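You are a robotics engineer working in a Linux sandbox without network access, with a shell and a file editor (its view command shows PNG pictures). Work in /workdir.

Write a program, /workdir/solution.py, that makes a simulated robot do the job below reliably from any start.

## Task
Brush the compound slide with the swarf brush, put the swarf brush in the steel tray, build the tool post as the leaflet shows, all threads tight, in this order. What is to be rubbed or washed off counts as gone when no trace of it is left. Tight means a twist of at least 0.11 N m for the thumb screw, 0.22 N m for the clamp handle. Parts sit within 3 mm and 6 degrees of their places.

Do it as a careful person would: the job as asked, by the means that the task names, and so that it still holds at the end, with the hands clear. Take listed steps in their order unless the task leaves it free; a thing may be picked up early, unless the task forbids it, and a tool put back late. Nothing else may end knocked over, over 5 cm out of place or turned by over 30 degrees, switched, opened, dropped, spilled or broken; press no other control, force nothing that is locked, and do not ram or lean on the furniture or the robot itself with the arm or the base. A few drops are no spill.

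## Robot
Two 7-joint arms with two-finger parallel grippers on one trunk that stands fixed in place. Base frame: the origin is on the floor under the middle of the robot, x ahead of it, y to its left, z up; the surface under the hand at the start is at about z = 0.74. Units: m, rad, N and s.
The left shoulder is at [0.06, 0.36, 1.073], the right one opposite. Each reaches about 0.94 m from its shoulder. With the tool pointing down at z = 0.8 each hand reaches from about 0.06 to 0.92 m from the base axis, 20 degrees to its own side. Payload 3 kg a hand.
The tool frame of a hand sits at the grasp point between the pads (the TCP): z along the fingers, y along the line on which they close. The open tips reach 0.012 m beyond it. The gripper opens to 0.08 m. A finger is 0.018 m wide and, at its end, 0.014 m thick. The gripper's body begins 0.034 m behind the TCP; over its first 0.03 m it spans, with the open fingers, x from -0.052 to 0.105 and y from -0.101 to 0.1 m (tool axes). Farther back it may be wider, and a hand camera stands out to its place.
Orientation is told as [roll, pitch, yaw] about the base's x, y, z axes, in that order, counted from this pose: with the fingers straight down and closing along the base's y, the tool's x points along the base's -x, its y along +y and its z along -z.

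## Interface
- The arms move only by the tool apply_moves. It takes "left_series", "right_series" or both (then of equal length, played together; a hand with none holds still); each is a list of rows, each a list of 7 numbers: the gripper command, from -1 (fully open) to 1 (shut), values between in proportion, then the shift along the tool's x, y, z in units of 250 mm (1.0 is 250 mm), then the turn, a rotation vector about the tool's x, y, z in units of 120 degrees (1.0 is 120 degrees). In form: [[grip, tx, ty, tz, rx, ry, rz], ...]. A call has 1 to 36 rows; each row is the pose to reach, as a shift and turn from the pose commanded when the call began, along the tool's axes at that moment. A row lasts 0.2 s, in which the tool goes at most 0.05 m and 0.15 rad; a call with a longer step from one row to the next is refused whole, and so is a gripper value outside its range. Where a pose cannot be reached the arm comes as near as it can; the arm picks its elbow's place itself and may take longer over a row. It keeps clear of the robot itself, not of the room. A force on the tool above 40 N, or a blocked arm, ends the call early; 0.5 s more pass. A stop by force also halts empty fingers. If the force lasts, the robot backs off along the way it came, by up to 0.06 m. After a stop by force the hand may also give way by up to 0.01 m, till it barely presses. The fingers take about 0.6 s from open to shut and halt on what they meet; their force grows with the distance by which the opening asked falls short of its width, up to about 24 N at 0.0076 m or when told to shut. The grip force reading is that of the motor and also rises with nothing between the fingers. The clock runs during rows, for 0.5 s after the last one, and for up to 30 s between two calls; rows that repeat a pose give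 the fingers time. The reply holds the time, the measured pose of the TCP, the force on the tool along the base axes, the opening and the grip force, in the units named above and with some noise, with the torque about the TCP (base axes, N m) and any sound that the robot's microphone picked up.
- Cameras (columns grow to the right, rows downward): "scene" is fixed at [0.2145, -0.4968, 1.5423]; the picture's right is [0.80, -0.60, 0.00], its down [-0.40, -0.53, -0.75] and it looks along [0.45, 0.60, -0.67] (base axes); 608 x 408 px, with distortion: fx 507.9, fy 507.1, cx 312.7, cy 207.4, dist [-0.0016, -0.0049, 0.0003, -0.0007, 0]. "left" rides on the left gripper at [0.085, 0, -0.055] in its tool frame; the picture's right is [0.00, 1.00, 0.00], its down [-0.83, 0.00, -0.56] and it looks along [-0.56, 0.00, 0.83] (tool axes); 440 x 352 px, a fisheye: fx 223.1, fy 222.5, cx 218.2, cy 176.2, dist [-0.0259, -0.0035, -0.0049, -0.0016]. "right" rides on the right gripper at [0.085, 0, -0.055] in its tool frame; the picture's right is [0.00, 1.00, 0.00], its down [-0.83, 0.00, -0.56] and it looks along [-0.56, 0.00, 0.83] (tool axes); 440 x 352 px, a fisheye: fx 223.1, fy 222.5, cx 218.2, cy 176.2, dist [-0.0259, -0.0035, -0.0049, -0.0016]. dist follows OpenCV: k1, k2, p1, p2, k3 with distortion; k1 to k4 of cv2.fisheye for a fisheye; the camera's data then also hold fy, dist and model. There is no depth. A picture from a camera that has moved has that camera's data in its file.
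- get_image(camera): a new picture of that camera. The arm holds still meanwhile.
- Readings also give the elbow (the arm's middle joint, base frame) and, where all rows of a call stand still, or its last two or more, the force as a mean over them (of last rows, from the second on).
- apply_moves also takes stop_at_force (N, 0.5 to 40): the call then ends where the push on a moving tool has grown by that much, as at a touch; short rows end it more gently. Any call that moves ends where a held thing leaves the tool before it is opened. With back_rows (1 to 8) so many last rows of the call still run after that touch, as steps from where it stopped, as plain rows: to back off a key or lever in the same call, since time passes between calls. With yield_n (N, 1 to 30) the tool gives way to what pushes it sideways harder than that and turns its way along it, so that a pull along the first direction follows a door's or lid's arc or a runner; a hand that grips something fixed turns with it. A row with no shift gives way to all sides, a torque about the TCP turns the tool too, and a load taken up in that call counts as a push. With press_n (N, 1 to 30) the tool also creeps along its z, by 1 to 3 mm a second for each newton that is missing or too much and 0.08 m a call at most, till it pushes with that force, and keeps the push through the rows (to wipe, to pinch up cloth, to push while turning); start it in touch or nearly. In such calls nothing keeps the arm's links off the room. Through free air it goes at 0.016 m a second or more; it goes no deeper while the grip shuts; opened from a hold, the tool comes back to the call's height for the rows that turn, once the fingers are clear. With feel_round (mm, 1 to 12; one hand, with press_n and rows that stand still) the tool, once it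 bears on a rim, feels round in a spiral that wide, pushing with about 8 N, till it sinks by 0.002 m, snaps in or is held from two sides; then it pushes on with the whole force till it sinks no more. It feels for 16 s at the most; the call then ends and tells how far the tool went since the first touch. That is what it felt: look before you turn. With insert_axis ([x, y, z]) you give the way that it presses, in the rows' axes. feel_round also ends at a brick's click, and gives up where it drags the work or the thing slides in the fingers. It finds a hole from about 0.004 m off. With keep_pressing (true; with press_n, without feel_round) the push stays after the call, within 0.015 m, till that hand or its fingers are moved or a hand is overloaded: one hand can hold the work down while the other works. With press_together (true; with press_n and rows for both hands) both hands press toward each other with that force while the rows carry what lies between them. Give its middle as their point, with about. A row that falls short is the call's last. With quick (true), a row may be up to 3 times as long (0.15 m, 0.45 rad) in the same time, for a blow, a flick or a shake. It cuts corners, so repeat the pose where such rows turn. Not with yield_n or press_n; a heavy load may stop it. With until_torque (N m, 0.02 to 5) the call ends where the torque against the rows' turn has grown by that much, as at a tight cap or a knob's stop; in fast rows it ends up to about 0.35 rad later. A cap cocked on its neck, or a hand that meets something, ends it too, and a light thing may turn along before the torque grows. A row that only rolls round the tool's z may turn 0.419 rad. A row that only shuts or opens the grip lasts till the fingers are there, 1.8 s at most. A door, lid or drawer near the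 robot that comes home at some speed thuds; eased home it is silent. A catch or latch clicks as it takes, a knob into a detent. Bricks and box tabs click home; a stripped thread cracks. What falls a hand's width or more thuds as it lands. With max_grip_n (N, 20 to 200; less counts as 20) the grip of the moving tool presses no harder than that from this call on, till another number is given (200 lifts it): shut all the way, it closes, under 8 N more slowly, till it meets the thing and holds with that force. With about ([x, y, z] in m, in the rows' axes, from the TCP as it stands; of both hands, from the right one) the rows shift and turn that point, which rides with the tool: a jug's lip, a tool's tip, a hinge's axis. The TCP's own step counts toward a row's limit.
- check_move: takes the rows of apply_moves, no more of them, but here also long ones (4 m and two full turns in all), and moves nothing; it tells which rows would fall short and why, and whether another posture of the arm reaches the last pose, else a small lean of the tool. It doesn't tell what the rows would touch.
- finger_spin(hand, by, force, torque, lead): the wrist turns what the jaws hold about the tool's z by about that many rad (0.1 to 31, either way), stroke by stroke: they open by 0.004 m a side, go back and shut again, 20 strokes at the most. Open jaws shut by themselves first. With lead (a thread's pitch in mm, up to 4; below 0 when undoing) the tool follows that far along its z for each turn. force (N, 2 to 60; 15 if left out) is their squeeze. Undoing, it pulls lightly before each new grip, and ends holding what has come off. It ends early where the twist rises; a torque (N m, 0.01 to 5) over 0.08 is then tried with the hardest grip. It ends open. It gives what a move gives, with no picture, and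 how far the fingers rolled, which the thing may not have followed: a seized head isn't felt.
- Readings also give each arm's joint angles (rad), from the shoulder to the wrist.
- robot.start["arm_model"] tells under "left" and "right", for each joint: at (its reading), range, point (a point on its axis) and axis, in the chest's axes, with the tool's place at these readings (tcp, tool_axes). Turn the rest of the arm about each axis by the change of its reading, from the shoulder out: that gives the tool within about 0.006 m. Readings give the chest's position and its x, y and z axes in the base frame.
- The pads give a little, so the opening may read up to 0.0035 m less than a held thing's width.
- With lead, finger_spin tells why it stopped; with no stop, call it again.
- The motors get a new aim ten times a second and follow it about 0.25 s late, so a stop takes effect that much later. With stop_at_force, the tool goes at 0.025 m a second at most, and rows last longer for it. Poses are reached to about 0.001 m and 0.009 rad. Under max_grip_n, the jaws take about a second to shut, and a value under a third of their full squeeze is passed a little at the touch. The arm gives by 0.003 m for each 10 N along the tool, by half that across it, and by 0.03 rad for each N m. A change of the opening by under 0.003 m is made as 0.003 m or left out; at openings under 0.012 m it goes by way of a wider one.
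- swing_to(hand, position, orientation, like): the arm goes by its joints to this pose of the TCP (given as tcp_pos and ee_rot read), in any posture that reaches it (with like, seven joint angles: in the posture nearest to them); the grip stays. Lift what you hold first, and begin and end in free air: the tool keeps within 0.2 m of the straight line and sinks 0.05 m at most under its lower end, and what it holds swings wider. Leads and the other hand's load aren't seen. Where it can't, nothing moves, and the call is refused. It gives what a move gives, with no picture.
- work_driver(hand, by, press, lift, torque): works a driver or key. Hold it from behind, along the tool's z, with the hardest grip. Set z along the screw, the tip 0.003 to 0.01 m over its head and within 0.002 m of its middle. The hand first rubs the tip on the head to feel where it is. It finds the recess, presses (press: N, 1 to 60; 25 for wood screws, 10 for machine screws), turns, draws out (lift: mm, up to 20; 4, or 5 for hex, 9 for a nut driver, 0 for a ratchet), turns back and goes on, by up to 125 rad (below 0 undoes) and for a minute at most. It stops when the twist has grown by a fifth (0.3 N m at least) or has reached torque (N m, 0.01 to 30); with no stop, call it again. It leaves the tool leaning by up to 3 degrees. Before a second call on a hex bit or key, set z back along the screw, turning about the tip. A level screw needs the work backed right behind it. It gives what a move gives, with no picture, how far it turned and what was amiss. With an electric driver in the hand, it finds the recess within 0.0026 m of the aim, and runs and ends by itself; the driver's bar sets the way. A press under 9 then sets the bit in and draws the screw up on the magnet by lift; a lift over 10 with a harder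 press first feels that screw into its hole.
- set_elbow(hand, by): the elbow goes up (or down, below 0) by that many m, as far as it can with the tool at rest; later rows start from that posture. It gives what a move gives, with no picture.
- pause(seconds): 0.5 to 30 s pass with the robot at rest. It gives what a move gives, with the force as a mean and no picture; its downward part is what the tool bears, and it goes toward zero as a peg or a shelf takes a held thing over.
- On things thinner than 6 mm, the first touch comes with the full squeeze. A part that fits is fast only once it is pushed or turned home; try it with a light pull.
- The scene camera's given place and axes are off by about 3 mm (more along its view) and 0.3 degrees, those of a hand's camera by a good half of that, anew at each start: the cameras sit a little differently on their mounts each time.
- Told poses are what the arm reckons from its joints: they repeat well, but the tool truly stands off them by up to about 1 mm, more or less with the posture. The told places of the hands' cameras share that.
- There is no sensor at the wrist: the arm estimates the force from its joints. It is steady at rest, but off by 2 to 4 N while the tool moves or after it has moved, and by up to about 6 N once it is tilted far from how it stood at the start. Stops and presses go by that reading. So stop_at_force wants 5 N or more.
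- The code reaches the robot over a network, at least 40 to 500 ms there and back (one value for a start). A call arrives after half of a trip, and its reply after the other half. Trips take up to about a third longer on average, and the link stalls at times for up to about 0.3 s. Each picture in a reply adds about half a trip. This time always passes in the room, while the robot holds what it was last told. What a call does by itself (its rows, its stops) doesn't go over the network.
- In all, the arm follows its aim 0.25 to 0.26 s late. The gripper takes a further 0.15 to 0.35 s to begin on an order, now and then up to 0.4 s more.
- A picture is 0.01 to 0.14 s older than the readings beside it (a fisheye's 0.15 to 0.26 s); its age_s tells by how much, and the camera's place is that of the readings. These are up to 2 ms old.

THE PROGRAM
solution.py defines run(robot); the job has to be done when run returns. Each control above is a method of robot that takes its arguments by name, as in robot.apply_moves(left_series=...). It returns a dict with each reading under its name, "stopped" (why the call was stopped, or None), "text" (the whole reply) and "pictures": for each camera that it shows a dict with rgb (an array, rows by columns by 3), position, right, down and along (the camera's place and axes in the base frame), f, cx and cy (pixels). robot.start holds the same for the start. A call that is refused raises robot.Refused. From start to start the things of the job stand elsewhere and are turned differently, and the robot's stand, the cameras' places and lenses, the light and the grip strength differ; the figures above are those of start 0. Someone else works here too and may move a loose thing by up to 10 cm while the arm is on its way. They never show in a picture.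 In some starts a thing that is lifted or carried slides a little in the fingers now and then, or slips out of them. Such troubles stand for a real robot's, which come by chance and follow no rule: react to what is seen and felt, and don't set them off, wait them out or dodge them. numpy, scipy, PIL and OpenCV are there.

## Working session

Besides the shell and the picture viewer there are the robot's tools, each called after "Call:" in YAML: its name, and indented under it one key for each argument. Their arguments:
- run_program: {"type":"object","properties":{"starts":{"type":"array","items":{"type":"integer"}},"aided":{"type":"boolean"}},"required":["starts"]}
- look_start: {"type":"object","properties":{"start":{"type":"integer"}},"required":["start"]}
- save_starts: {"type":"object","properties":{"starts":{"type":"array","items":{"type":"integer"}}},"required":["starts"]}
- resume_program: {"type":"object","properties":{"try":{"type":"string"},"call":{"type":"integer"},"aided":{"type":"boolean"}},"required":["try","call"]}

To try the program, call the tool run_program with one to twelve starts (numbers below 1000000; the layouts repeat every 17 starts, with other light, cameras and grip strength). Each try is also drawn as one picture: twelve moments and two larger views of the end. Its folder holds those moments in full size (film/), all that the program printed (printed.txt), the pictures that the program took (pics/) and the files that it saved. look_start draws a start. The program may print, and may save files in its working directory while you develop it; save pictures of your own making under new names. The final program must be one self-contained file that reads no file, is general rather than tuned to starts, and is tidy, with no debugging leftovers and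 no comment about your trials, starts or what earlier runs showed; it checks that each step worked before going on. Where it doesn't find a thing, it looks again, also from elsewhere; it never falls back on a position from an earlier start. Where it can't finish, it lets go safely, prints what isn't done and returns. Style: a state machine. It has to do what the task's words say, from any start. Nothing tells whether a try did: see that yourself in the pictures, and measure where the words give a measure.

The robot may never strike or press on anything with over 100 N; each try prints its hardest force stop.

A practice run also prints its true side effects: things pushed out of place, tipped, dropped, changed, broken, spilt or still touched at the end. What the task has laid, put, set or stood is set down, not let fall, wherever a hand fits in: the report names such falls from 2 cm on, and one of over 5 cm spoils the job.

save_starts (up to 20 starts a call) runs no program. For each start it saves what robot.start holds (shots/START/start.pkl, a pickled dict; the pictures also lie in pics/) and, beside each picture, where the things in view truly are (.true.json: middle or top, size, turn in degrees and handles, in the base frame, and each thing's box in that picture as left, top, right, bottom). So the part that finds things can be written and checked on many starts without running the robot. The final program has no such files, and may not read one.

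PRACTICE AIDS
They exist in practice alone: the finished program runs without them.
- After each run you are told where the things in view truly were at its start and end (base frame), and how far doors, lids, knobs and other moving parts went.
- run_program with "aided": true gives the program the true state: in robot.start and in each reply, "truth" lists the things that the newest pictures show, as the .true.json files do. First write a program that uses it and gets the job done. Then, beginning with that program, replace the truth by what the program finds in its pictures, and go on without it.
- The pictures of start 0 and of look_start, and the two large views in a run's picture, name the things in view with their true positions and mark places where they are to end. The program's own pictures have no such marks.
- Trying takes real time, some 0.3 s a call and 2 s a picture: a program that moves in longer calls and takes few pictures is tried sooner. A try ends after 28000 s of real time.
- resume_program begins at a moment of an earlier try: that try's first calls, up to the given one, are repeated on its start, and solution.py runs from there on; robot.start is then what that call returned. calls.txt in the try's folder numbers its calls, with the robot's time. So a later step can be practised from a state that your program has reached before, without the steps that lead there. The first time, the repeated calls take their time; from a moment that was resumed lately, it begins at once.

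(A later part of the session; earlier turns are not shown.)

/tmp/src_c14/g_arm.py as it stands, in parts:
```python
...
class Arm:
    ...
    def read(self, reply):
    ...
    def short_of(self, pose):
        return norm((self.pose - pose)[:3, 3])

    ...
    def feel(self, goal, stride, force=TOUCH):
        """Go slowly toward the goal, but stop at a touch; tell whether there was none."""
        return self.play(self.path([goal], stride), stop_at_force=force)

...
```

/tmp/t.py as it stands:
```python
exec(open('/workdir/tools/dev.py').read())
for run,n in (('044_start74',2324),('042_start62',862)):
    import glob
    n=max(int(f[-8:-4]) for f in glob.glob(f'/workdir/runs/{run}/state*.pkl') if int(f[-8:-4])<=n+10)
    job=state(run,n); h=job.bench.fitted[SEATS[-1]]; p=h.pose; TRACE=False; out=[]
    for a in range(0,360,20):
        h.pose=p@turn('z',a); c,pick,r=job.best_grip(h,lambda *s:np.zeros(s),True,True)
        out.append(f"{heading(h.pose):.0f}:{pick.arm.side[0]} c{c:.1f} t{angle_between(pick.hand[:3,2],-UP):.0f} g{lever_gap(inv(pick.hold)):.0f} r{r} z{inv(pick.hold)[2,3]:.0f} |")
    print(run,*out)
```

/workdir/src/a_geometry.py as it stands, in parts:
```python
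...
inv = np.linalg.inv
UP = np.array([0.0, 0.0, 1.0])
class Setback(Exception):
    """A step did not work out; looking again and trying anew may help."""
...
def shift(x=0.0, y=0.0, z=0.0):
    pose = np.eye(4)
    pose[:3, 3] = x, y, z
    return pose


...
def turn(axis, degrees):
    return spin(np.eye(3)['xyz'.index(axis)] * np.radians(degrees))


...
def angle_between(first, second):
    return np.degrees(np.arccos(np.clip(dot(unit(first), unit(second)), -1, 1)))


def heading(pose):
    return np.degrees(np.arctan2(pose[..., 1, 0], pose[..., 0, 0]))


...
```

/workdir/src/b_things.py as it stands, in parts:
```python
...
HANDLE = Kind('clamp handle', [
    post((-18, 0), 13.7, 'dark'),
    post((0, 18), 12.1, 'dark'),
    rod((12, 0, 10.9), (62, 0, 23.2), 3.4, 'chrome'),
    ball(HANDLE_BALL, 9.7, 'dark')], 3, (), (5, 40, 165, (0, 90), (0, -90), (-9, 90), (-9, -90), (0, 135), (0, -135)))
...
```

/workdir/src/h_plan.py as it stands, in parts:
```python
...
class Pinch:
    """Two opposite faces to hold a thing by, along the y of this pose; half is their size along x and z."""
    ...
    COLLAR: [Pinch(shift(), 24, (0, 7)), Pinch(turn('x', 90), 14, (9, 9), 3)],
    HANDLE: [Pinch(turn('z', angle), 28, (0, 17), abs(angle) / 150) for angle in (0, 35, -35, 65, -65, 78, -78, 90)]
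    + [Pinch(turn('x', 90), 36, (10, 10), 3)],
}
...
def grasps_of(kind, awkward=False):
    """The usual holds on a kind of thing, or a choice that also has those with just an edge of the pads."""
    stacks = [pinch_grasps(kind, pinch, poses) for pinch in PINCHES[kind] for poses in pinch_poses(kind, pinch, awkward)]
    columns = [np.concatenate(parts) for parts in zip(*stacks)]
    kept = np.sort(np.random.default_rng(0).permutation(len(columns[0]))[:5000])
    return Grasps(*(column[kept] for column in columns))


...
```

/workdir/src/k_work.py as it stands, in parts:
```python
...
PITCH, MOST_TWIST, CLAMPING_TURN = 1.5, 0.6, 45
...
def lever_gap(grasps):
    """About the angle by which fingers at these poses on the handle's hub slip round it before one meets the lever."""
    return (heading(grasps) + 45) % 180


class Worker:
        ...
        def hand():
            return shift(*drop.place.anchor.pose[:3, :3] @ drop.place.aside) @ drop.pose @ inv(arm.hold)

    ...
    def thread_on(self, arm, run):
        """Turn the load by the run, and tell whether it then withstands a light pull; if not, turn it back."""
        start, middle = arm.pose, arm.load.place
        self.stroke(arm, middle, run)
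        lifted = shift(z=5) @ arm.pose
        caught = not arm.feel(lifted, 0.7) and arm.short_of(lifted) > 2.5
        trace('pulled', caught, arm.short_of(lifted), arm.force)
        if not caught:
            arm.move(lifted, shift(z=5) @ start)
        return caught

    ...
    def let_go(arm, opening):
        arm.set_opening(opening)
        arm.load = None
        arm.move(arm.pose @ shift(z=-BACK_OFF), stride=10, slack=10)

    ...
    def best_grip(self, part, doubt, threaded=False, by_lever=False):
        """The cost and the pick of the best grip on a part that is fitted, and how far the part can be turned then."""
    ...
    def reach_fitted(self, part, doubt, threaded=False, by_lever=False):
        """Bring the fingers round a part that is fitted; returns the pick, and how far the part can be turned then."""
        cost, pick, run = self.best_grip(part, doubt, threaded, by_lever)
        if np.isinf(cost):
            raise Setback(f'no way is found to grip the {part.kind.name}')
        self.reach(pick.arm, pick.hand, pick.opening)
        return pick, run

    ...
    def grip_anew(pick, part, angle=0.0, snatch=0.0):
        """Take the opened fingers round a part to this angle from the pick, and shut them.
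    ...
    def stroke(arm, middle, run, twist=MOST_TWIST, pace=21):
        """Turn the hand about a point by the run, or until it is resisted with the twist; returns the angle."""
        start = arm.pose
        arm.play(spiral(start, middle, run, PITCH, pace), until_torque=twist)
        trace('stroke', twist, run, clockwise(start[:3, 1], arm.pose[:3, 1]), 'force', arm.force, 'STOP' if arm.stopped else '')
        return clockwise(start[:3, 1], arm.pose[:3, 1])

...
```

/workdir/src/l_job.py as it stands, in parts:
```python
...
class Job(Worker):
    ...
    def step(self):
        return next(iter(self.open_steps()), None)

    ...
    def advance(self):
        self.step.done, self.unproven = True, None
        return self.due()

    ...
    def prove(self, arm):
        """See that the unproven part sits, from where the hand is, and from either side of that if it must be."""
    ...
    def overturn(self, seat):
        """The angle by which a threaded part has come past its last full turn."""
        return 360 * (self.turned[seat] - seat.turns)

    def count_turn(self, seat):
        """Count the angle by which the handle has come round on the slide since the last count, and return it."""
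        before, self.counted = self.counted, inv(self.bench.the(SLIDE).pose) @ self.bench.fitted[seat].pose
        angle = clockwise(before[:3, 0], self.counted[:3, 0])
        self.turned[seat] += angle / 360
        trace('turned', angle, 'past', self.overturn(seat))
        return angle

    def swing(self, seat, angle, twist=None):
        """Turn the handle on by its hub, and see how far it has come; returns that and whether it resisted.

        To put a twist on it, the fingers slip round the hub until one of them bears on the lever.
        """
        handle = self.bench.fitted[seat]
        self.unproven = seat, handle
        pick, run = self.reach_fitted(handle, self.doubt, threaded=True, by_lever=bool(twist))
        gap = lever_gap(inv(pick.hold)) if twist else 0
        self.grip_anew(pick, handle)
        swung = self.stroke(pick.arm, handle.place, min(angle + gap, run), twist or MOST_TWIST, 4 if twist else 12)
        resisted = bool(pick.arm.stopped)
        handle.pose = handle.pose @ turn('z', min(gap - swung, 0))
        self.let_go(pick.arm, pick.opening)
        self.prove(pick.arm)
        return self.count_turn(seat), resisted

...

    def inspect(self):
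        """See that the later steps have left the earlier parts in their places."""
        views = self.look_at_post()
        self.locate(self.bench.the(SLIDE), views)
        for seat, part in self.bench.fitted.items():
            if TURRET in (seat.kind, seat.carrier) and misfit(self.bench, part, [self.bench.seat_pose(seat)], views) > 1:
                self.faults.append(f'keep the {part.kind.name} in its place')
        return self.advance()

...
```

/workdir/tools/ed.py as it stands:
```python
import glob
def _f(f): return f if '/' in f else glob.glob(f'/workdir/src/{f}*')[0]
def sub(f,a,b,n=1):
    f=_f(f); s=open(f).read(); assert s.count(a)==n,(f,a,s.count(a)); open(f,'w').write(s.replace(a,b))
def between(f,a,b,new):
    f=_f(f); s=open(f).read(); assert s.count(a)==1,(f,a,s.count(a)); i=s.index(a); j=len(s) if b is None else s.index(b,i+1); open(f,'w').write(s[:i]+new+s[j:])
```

```bash
cd /workdir; export OMP_NUM_THREADS=1 OPENBLAS_NUM_THREADS=1; cat > /tmp/e3.py <<'E'
exec(open('/workdir/tools/ed.py').read())
sub('h',"[Pinch(turn('z', angle), 28, (0, 17), abs(angle) / 150) for angle in (0, 35, -35, 65, -65, 78, -78, 90)]\n    + [Pinch(turn('x', 90), 36, (10, 10), 3)],",
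 "[Pinch(shift(z=-6) @ turn('z', angle), 28, (0, 11), abs(angle) / 150)\n             for angle in (0, 35, -35, 65, -65, 78, -78, 90)] + [Pinch(turn('x', 90), 36, (10, 10), 3)],")
sub('k','''        caught = not arm.feel(lifted, 0.7) and arm.short_of(lifted) > 2.5
''','''        arm.feel(lifted, 0.7)
        caught = arm.short_of(lifted) > 3.3
''')
between('l','''    def swing(''','''    def inspect(''','''    def swing(self, seat, angle, by_lever=False):
        """Turn the handle on by its hub, and see how far it comes; returns the angle by which it lags behind the hand.

        Where friction is not enough, the fingers slip round the hub until one of them bears on the lever.
        """
        handle = self.bench.fitted[seat]
        self.unproven = seat, handle
        pick, run = self.reach_fitted(handle, self.doubt, True, by_lever)
        gap = by_lever * lever_gap(inv(pick.hold))
        self.grip_anew(pick, handle)
        swung = self.stroke(pick.arm, handle.place, min(angle + gap, run), pace=5 if by_lever else 12)
        handle.pose = handle.pose @ turn('z', -np.clip(CLAMPING_TURN - self.overturn(seat), 0, max(swung, 0)))
        self.let_go(pick.arm, pick.opening)
        self.prove(pick.arm)
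        return swung - self.count_turn(seat)

    def run_down(self):
        """Turn the handle until it is about to bear on the collar, or no longer follows the fingers."""
        seat = self.step.seat
        self.count_turn(seat)
        for _ in range(40):
            if self.overturn(seat) > -90 or self.swing(seat, -40 - self.overturn(seat)) > 20:
                return self.advance()
        raise Setback('the clamp handle does not go down its thread')

    def clamp(self):
        """Turn the handle until it holds out against the fingers, well past its last turn or three times over."""
        seat, held_out = self.step.seat, 0
        self.count_turn(seat)
        for _ in range(20):
            if self.swing(seat, max(CLAMPING_TURN - self.overturn(seat), 0) + 30, by_lever=True) > 12:
                held_out += 1
                if self.overturn(seat) > CLAMPING_TURN or held_out == 3:
                    return self.advance()
        raise Setback('the clamp handle does not get tight')

''')
E
python3 /tmp/e3.py; grep -h "pulled True" runs/0[34]*/log.txt | awk '{printf "%s ", $5}'; cat >> /tmp/t.py <<'E'
    out=[]
    for a in range(0,180,20):
        h.pose=p@turn('z',a); c,pick,r=job.best_grip(h,lambda *s:np.zeros(s),True)
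        out.append(f"{heading(h.pose):.0f}:{pick.arm.side[0]} c{c:.1f} t{angle_between(pick.hand[:3,2],-UP):.0f} g{lever_gap(inv(pick.hold)):.0f} r{r} z{inv(pick.hold)[2,3]:.0f} |")
    print('plain',*out)
g=grasps_of(HANDLE); print(len(g.costs),((g.poses[:,2,2]<-.78)&(g.widths==28)).sum())
E
sed -i 's/range(0,360,20)/range(0,180,20)/' /tmp/t.py; python3 /tmp/t.py; cat tools/plan.py
```

```text
4.9 4.9 5.01 4.9 5.0 5.0 5.0 5.0 5.0 5.0 5.0 5.0 5.0 5.0 5.0 5.0 5.0 4.9 4.9 5.0 5.0 4.9 5.0 5.0 5.0 4.9 5.0 5.0 5.0 044_start74 62:l c2.5 t20 g10 r120 z5 | 82:l c2.0 t20 g10 r135 z5 | 102:l c3.3 t12 g10 r165 z5 | 122:l c32.8 t37 g160 r150 z4 | 142:l c32.8 t20 g80 r90 z5 | 162:l c4.8 t20 g10 r45 z5 | -178:l c3.6 t20 g10 r60 z5 | -158:l c2.8 t20 g10 r75 z5 | -138:l c3.3 t5 g10 r90 z2 |
plain 62:l c2.4 t20 g45 r150 z5 | 82:l c1.9 t20 g10 r135 z5 | 102:l c3.2 t12 g10 r165 z5 | 122:l c2.8 t37 g160 r150 z4 | 142:l c2.8 t20 g80 r90 z5 | 162:l c2.2 t20 g80 r105 z5 | -178:l c2.1 t12 g80 r120 z2 | -158:l c2.1 t12 g45 r105 z2 | -138:l c2.1 t20 g45 r135 z5 |
042_start62 -150:r c1.5 t0 g10 r180 z2 | -130:r c1.5 t0 g10 r180 z2 | -110:r c1.8 t0 g10 r180 z2 | -90:r c2.3 t0 g10 r135 z2 | -70:r c2.0 t0 g10 r150 z2 | -50:r c1.8 t0 g10 r165 z2 | -30:r c1.6 t0 g10 r180 z2 | -10:r c1.5 t0 g10 r180 z2 | 10:r c1.5 t0 g10 r180 z2 |
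plain -150:r c1.4 t0 g10 r180 z2 | -130:r c1.4 t0 g10 r180 z2 | -110:r c1.8 t0 g10 r180 z2 | -90:r c1.4 t0 g80 r180 z2 | -70:r c1.4 t0 g80 r180 z2 | -50:r c1.1 t0 g45 r180 z2 | -30:r c1.1 t0 g45 r180 z2 | -10:r c1.1 t0 g45 r180 z2 | 10:r c1.1 t0 g45 r180 z2 |
2480 896
exec(open('/workdir/tools/dev.py').read())
TRACE=False
nod=lambda *s: np.zeros(s)
def one(L):
    b,arms=bench_of(L); out=[]; t0=time.time()
    def bring(th,goal,keep=False):
        s=th.kind.name.split()[-1 if th.kind not in(RED_TOOL,BLUE_TOOL) else 0][:3]+':'; p0=point_in(inv(b.board.pose),th.place).round().astype(int).tolist()
        try:
            for hop in range(4):
                T=b.terrain(th); R=Route(th.kind,goal,b.stops(th,T),T,arms,nod)
                p=R.pick(th)
                if p is None or p.drag is not None: raise Setback("nopick" if p is None else "drag")
                arm,G,hand,w=p.arm,inv(p.hold),p.hand,p.width; arm.load=th; arm.hold=inv(G); arm.width=w; arm.square=True
                c=appraise(hand[None],np.array([w]),T,[arm])[0][0,0]
                d=R.drop(arm); place,pose=d.place,d.local; th.pose=place.anchor.pose@pose; h2=th.pose@G; arm.load=None
                c2=appraise(h2[None],np.array([w]),T,[arm])[0][0,0]
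                s+=f"{arm.side[0]}{angle_between(hand[:3,2],-UP):.0f}/{angle_between(h2[:3,2],-UP):.0f}"+(f"({c:.0f},{c2:.0f})" if max(c,c2)>3 else '')+('' if w==PINCHES[th.kind][0].width else f'w{w:.0f}')+('' if R.grasps is grasps_of(th.kind) else f'AWK{R.grasps.costs[np.argmin(np.abs(R.grasps.poses-G).sum((1,2)))]:.1f}')+(f'^{d.lift}' if d.lift else '')+('' if place is goal else '>S>' if place.catches else '>F>')
                if place is goal: break
        except Setback as e: s+='FAIL'+str(e)[:8]+str(p0); th.pose=goal.anchor.pose@goal.poses[0]
        out.append(s)
    br=b.the(BRUSH); p=br.pose; bring(br,b.sweep(b.terrain(br))); br.pose=p; bring(br,b.tray_place())
    for seat in SEATS:
        th=b.spare(seat.kind)[0]; bring(th,b.goal(seat)); b.fitted[seat]=th
        if seat.kind is TURRET: th.pose=b.seat_pose(seat)
        if seat.twist:
            T=b.terrain(th); t=Table(Place(th,SPINS,threaded=True),grasps_of(th.kind),T,arms); c,i=cheapest((t.costs+grasps_of(th.kind).costs[:,None])[:,:,:(1 if seat.kind is HANDLE else 24)])
            out[-1]+=f'[{t.runs[i]*15}@{angle_between(t.hands[i[1:]][:3,2],-UP):.0f},{c:.0f}]'; th.pose=b.seat_pose(seat)
    print(f'L{L} {time.time()-t0:.0f}s',' '.join(out),flush=True)
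from multiprocessing import Pool
cv2.setNumThreads(1)
t=time.time(); print({k.name:len(grasps_of(k).poses) for k in PINCHES},time.time()-t)
Pool(2).map(one,list(map(int,sys.argv[1].split(','))) if len(sys.argv)>1 else range(17),1)
```

```bash
cd /workdir; ls; ls src tools; wc -l src/*
```

```text
data
pics
runs
shots
solution.py
src
start0
tools
view
src:
a_geometry.py
b_things.py
c_camera.py
d_fit.py
e_hand.py
f_find.py
g_arm.py
h_plan.py
i_bench.py
j_eyes.py
k_work.py
l_job.py

tools:
__pycache__
at.py
build.py
cam.py
cat.py
dev.py
drops.py
ed.py
ex.py
holds.py
hooks.py
lg.sh
lint.py
mc.py
meas.py
mv.py
plan.py
post.py
show.py
sw.py
track.py
truth.py
turns.py
walk.py
x_align.py
x_hub.py
x_inject.py
x_stop.py
x_tight.py
   237 src/a_geometry.py
   138 src/b_things.py
   150 src/c_camera.py
    91 src/d_fit.py
    34 src/e_hand.py
   300 src/f_find.py
   243 src/g_arm.py
   322 src/h_plan.py
   140 src/i_bench.py
   193 src/j_eyes.py
   416 src/k_work.py
   352 src/l_job.py
  2616 total
```

```bash
cd /workdir; cat src/l*
```

```text
# ---------------------------------------------------------------- the job

class State(Enum):
    ORIENT = 'find the board'
    SURVEY = 'find the things'
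    SECURE = 'stand the leaning screws in their rack'
    BRUSH = 'brush the compound slide'
    STOW = 'put the swarf brush in the tray'
    FIT = 'fit'
    ALIGN = 'align'
    SCREW_IN = 'screw in'
    TIGHTEN = 'tighten'
    RUN_DOWN = 'screw down'
    CLAMP = 'pull tight'
    INSPECT = 'inspect the tool post'
    RECOVER = 'empty the hands'
    FINISH = 'take the hands away'
    DONE = 'end'


@dataclass(eq=False)
class Step:
    state: State
    seat: Seat = None
    done: bool = False
    rounds: int = 0

    def __str__(self):
        return f'{self.state.value} the {self.seat.kind.name}' if self.seat else self.state.value


def all_steps():
    """The job in the leaflet's order. Screwing shakes what is loose, so parts are aligned as they get clamped."""
    pin, sleeve, turret, red, blue, *screws, washer, collar, handle = SEATS
    steps = [(State.BRUSH,), (State.STOW,)] + [(State.FIT, seat) for seat in (pin, sleeve, turret, red, blue)]
    for screw, tool in itertools.zip_longest(screws, (blue, red)):
        align = [(State.ALIGN, tool)] if tool else []
        steps += align + [(State.FIT, screw), (State.SCREW_IN, screw)] + align
    steps += [(State.ALIGN, blue), (State.ALIGN, red)] + [(State.TIGHTEN, screw) for screw in screws]
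    steps += [(State.ALIGN, turret)] + [(State.FIT, seat) for seat in (washer, collar, handle)]
    steps += [(State.RUN_DOWN, handle), (State.ALIGN, turret), (State.CLAMP, handle), (State.INSPECT,)]
    return [Step(*step) for step in steps]


class Job(Worker):
    """The state machine: each state's method does its step, checks it and names the next state."""
    TRIES = 8

    def __init__(self, robot):
        super().__init__(robot)
        self.robot = robot
        self.steps, self.secured, self.turned = all_steps(), set(), Counter()
        self.setbacks, self.chance = Counter(), np.random.default_rng(0)
        self.surveys = 0
        self.swarf = self.vantage = self.unproven = self.counted = None
        self.faults = []

    def run(self):
        """Go from state to state. A reckoning that comes to no result counts as a setback like any other."""
        state = State.ORIENT
        while state is not State.DONE:
            try:
                enter(self, state)
                state = getattr(self, state.name.lower())()
            except (Setback, ArithmeticError, LookupError, ValueError) as setback:
                print(f'{state.name.lower()}: {setback}')
                trace('SETBACK', setback)
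                self.setbacks[self.stage()] += 1
                state = State.RECOVER if self.tries() <= self.TRIES + 1 else State.DONE
        undone = dict.fromkeys([str(step) for step in self.open_steps()] + self.faults)
        print('Not done: ' + '; '.join(undone) if undone else 'The job is done.')

    def open_steps(self):
        fitted = self.bench.fitted if self.bench else {}
        return [step for step in self.steps if not (step.seat in fitted if step.state is State.FIT else step.done)]

    @property
    def step(self):
        return next(iter(self.open_steps()), None)

    def stage(self):
        return self.step, len(self.secured)

    def tries(self):
        return self.setbacks[self.stage()]

    def doubt(self, *shape):
        """Chance costs, so that what has failed is not tried in just the same way again."""
        return self.chance.uniform(0, min(self.tries(), 2), shape)

    def leaning(self):
        """The screws that lie against an edge, off which they may slip and roll away."""
        tilts = {screw: angle_between(screw.pose[:3, 2], UP) for screw in self.bench.spare(SCREW)}
        return [screw for screw, tilt in tilts.items()
                if screw not in self.secured and min(abs(tilt - rest) for rest in SCREW.rests) > 5]

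    def due(self):
        if self.leaning() and len(self.secured) < 7:
            return State.SECURE
        return self.step.state if self.step else State.FINISH

    def advance(self):
        self.step.done, self.unproven = True, None
        return self.due()

    def sits(self, views):
        """Whether the views show the unproven part in its seat, as far down as it has been screwed."""
        seat, part = self.unproven
        left = max(1 - self.turned[seat] / seat.turns, 0) if seat.twist else 0
        seated = shift(z=seat.short * left) @ self.bench.seat_pose(seat)
        poses = [seated]
        if part.kind is HANDLE:
            poses = [seated @ turn('z', heading(inv(seated) @ part.pose)), with_lever(seated, views)]
        allowed = 2.5 if part.kind in TOOLS else 1.3 if part.kind is TURRET else 0.95
        return misfit(self.bench, part, poses, views) < allowed

    def prove(self, arm):
        """See that the unproven part sits, from where the hand is, and from either side of that if it must be."""
        seat, part = self.unproven
        above, views = arm.pose, [self.look_from(arm, arm.pose)]
        if seat in self.bench.fitted:
            self.locate(self.bench.the(seat.carrier), views)
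        if not self.sits(views):
            arm.set_opening(WIDE_OPEN)
            if not self.sits(views + [self.look_from(arm, shift(z=30) @ above @ shift(y=way)) for way in (60, -60)]):
                raise Setback(f'the {part.kind.name} does not sit in its place')

    def orient(self):
        if self.tries():
            for arm in self.arms:
                self.park(arm)
        self.bench = find_bench([arm.view(None if self.tries() else self.robot.start['pictures'][arm.side]) for arm in self.arms])
        return State.SURVEY

    def survey(self):
        views = self.look_around((0, 45, -45)[self.surveys % 3])
        if not self.surveys:
            calibrate(self.bench, views, self.arms)
        if self.unproven:
            seat, part = self.unproven
            for carrier in dict.fromkeys((SLIDE, seat.carrier)):
                track(self.bench, self.bench.the(carrier), views)
            if self.sits(nearest_views(views, self.bench.seat_pose(seat)[:3, 3], 4)):
                self.bench.fitted[seat] = part
            elif part.kind is not HANDLE:
                self.bench.fitted.pop(seat, None)
            self.unproven = None
        find_things(self.bench, views, self.arms)
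        for arm in self.arms:
            arm.offset = shift(*arm.pads)
        self.surveys += 1
        return self.due()

    def secure(self):
        screw = self.leaning()[0]
        holes = self.bench.stands(screw)
        if holes and self.tries() < 3:
            self.leave(*self.bring(screw, holes[0], self.doubt))
        self.secured.add(screw)
        return self.due()

    def brush(self):
        """Sweep ever deeper until two looks in a row find no swarf, or only the slide's own pattern stays."""
        brush, slide = self.bench.the(BRUSH), self.bench.the(SLIDE)
        arm, drop = self.bring(brush, self.bench.sweep(self.bench.terrain(brush)), self.doubt)
        terrain = drop.route.terrain
        if self.swarf is None:
            points = apply(slide.pose, SWARF + [(x, y, 0.5) for x in ticks(40, 12) for y in ticks(34, 12)])
            self.vantage = inv(slide.pose) @ arm.vantage(points, terrain)
            self.swarf = self.look_at_swarf(arm, self.vantage, terrain)
        left = [1.0]
        for deeper in DIPS:
            drop = drop.route.drop(arm)
            if drop.place is not drop.route.goal:
                raise Setback('the swarf brush has turned in the fingers')
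            self.sweep(arm, drop, deeper)
            left.append(swarf_left(self.swarf, self.look_at_swarf(arm, self.vantage, terrain)))
            if max(left[-2:]) < 0.3:
                break
        if left[-1] > 0.6 or left[-2] - left[-1] > 0.3:
            raise Setback('some swarf does not come off')
        return self.advance()

    def stow(self):
        brush = self.bench.the(BRUSH)
        arm, drop = self.bring(brush, self.bench.tray_place(), self.doubt)
        self.leave(arm, drop)
        self.locate(brush, [self.look_from(arm, shift(z=70) @ arm.pose)])
        if not self.bench.in_tray(brush):
            raise Setback('the swarf brush does not lie in the tray')
        return self.advance()

    def fit(self):
        seat = self.step.seat
        parts = self.bench.spare(seat.kind)
        if not parts:
            raise Setback(f'no {seat.kind.name} is found')
        for step in self.steps:
            step.done &= step.seat is not seat
        part = parts[self.tries() // 2 % len(parts)]
        arm, drop = self.bring(part, self.bench.goal(seat), self.doubt)
        self.unproven, self.turned[seat], self.counted = (seat, part), 0, drop.local
        self.let_go(arm, drop.opening)
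        self.prove(arm)
        self.bench.fitted[seat], self.unproven = part, None
        return self.due()

    def measure(self, seat):
        """How far a fitted part is off its seat, where 1 is just allowed."""
        views = self.look_at_post()
        self.locate(self.bench.the(seat.carrier), views)
        return misfit(self.bench, self.bench.fitted[seat], [self.bench.seat_pose(seat)], views)

    def align(self):
        """See that a part lies well within its place; if not, ease off any screw that clamps it and slide it there."""
        step, seat = self.step, self.step.seat
        part, off = self.bench.fitted[seat], self.measure(seat)
        clamping = [other for other in self.steps
                    if other.state is State.SCREW_IN and other.done and other.seat.pose[0, 3] == seat.pose[0, 3]]
        if off < min(0.45 + 0.1 * (step.rounds + len(clamping)), 1):
            return self.advance()
        step.rounds += 1
        if np.isinf(off) or step.rounds % 8 == 0:
            self.unproven = (seat, part) if part.kind in TOOLS and not clamping else None
            raise Setback(f'the {part.kind.name} does not stay in its place')
        for other in clamping:
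            other.done = False
            self.wind(other.seat, other.seat.turns - 0.35)
        if clamping:
            self.measure(seat)
        self.nudge(part, self.bench.seat_pose(seat), self.doubt)
        return self.due()

    def wind(self, seat, turns):
        """Turn a screw in or out till it has had so many turns; returns the arm."""
        screw = self.bench.fitted[seat]
        pick, run = self.reach_screw(screw, self.doubt)
        while abs(way := np.clip(360 * (turns - self.turned[seat]), -run, run)) > 10:
            self.grip_anew(pick, screw, max(-way, 0))
            self.stroke(pick.arm, screw.place, way)
            self.turned[seat] += (way - 2) / 360
        self.turned[seat] = min(self.turned[seat], seat.turns)
        self.let_go(pick.arm, pick.opening)
        return pick.arm

    def screw_in(self):
        """Give a screw all its turns and a little more."""
        seat = self.step.seat
        screw = self.bench.fitted[seat]
        self.unproven, screw.pose = (seat, screw), shift(z=self.bench.seat_pose(seat)[2, 3] + 2 - screw.place[2]) @ screw.pose
        self.prove(self.wind(seat, seat.turns + 1 / 6))
        return self.advance()

    def tighten(self):
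        """Turn a screw until a stroke is resisted at once with the twist, and then snatch it round some more."""
        seat = self.step.seat
        screw = self.bench.fitted[seat]
        pick, run = self.reach_screw(screw, self.doubt)
        for _ in range(8):
            self.grip_anew(pick, screw)
            if self.stroke(pick.arm, screw.place, run, seat.twist) < 26:
                break
        else:
            self.faults.append(str(self.step))
        for _ in range(7):
            self.grip_anew(pick, screw, snatch=min(run, 90))
        self.let_go(pick.arm, pick.opening)
        return self.advance()

    def overturn(self, seat):
        """The angle by which a threaded part has come past its last full turn."""
        return 360 * (self.turned[seat] - seat.turns)

    def count_turn(self, seat):
        """Count the angle by which the handle has come round on the slide since the last count, and return it."""
        before, self.counted = self.counted, inv(self.bench.the(SLIDE).pose) @ self.bench.fitted[seat].pose
        angle = clockwise(before[:3, 0], self.counted[:3, 0])
        self.turned[seat] += angle / 360
        trace('turned', angle, 'past', self.overturn(seat))
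        return angle

    def swing(self, seat, angle, by_lever=False):
        """Turn the handle on by its hub, and see how far it comes; returns the angle by which it lags behind the hand.

        Where friction is not enough, the fingers slip round the hub until one of them bears on the lever.
        """
        handle = self.bench.fitted[seat]
        self.unproven = seat, handle
        pick, run = self.reach_fitted(handle, self.doubt, True, by_lever)
        gap = by_lever * lever_gap(inv(pick.hold))
        self.grip_anew(pick, handle)
        swung = self.stroke(pick.arm, handle.place, min(angle + gap, run), pace=5 if by_lever else 12)
        handle.pose = handle.pose @ turn('z', -np.clip(CLAMPING_TURN - self.overturn(seat), 0, max(swung, 0)))
        self.let_go(pick.arm, pick.opening)
        self.prove(pick.arm)
        return swung - self.count_turn(seat)

    def run_down(self):
        """Turn the handle until it is about to bear on the collar, or no longer follows the fingers."""
        seat = self.step.seat
        self.count_turn(seat)
        for _ in range(40):
            if self.overturn(seat) > -90 or self.swing(seat, -40 - self.overturn(seat)) > 20:
                return self.advance()
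        raise Setback('the clamp handle does not go down its thread')

    def clamp(self):
        """Turn the handle until it holds out against the fingers, well past its last turn or three times over."""
        seat, held_out = self.step.seat, 0
        self.count_turn(seat)
        for _ in range(20):
            if self.swing(seat, max(CLAMPING_TURN - self.overturn(seat), 0) + 30, by_lever=True) > 12:
                held_out += 1
                if self.overturn(seat) > CLAMPING_TURN or held_out == 3:
                    return self.advance()
        raise Setback('the clamp handle does not get tight')

    def inspect(self):
        """See that the later steps have left the earlier parts in their places."""
        views = self.look_at_post()
        self.locate(self.bench.the(SLIDE), views)
        for seat, part in self.bench.fitted.items():
            if TURRET in (seat.kind, seat.carrier) and misfit(self.bench, part, [self.bench.seat_pose(seat)], views) > 1:
                self.faults.append(f'keep the {part.kind.name} in its place')
        return self.advance()

    def recover(self):
        """Empty the hands and take them off the work."""
        for arm in self.out:
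            arm.rest()
            holding = arm.asked == 0 and arm.opening > 1
            if holding and arm.load and arm.load not in (self.unproven or ()):
                self.put_away(arm, self.doubt)
            elif holding:
                self.let_go(arm, arm.opening + 5)
            elif self.bench:
                self.lose_load(arm)
                arm.feel(arm.pose @ shift(z=-BACK_OFF), 5, 15)
        if self.tries() >= self.TRIES:
            return State.FINISH
        return State.SURVEY if self.bench else State.ORIENT

    def finish(self):
        for arm in self.arms:
            self.park(arm)
        return State.DONE


def run(robot):
    Job(robot).run()
```

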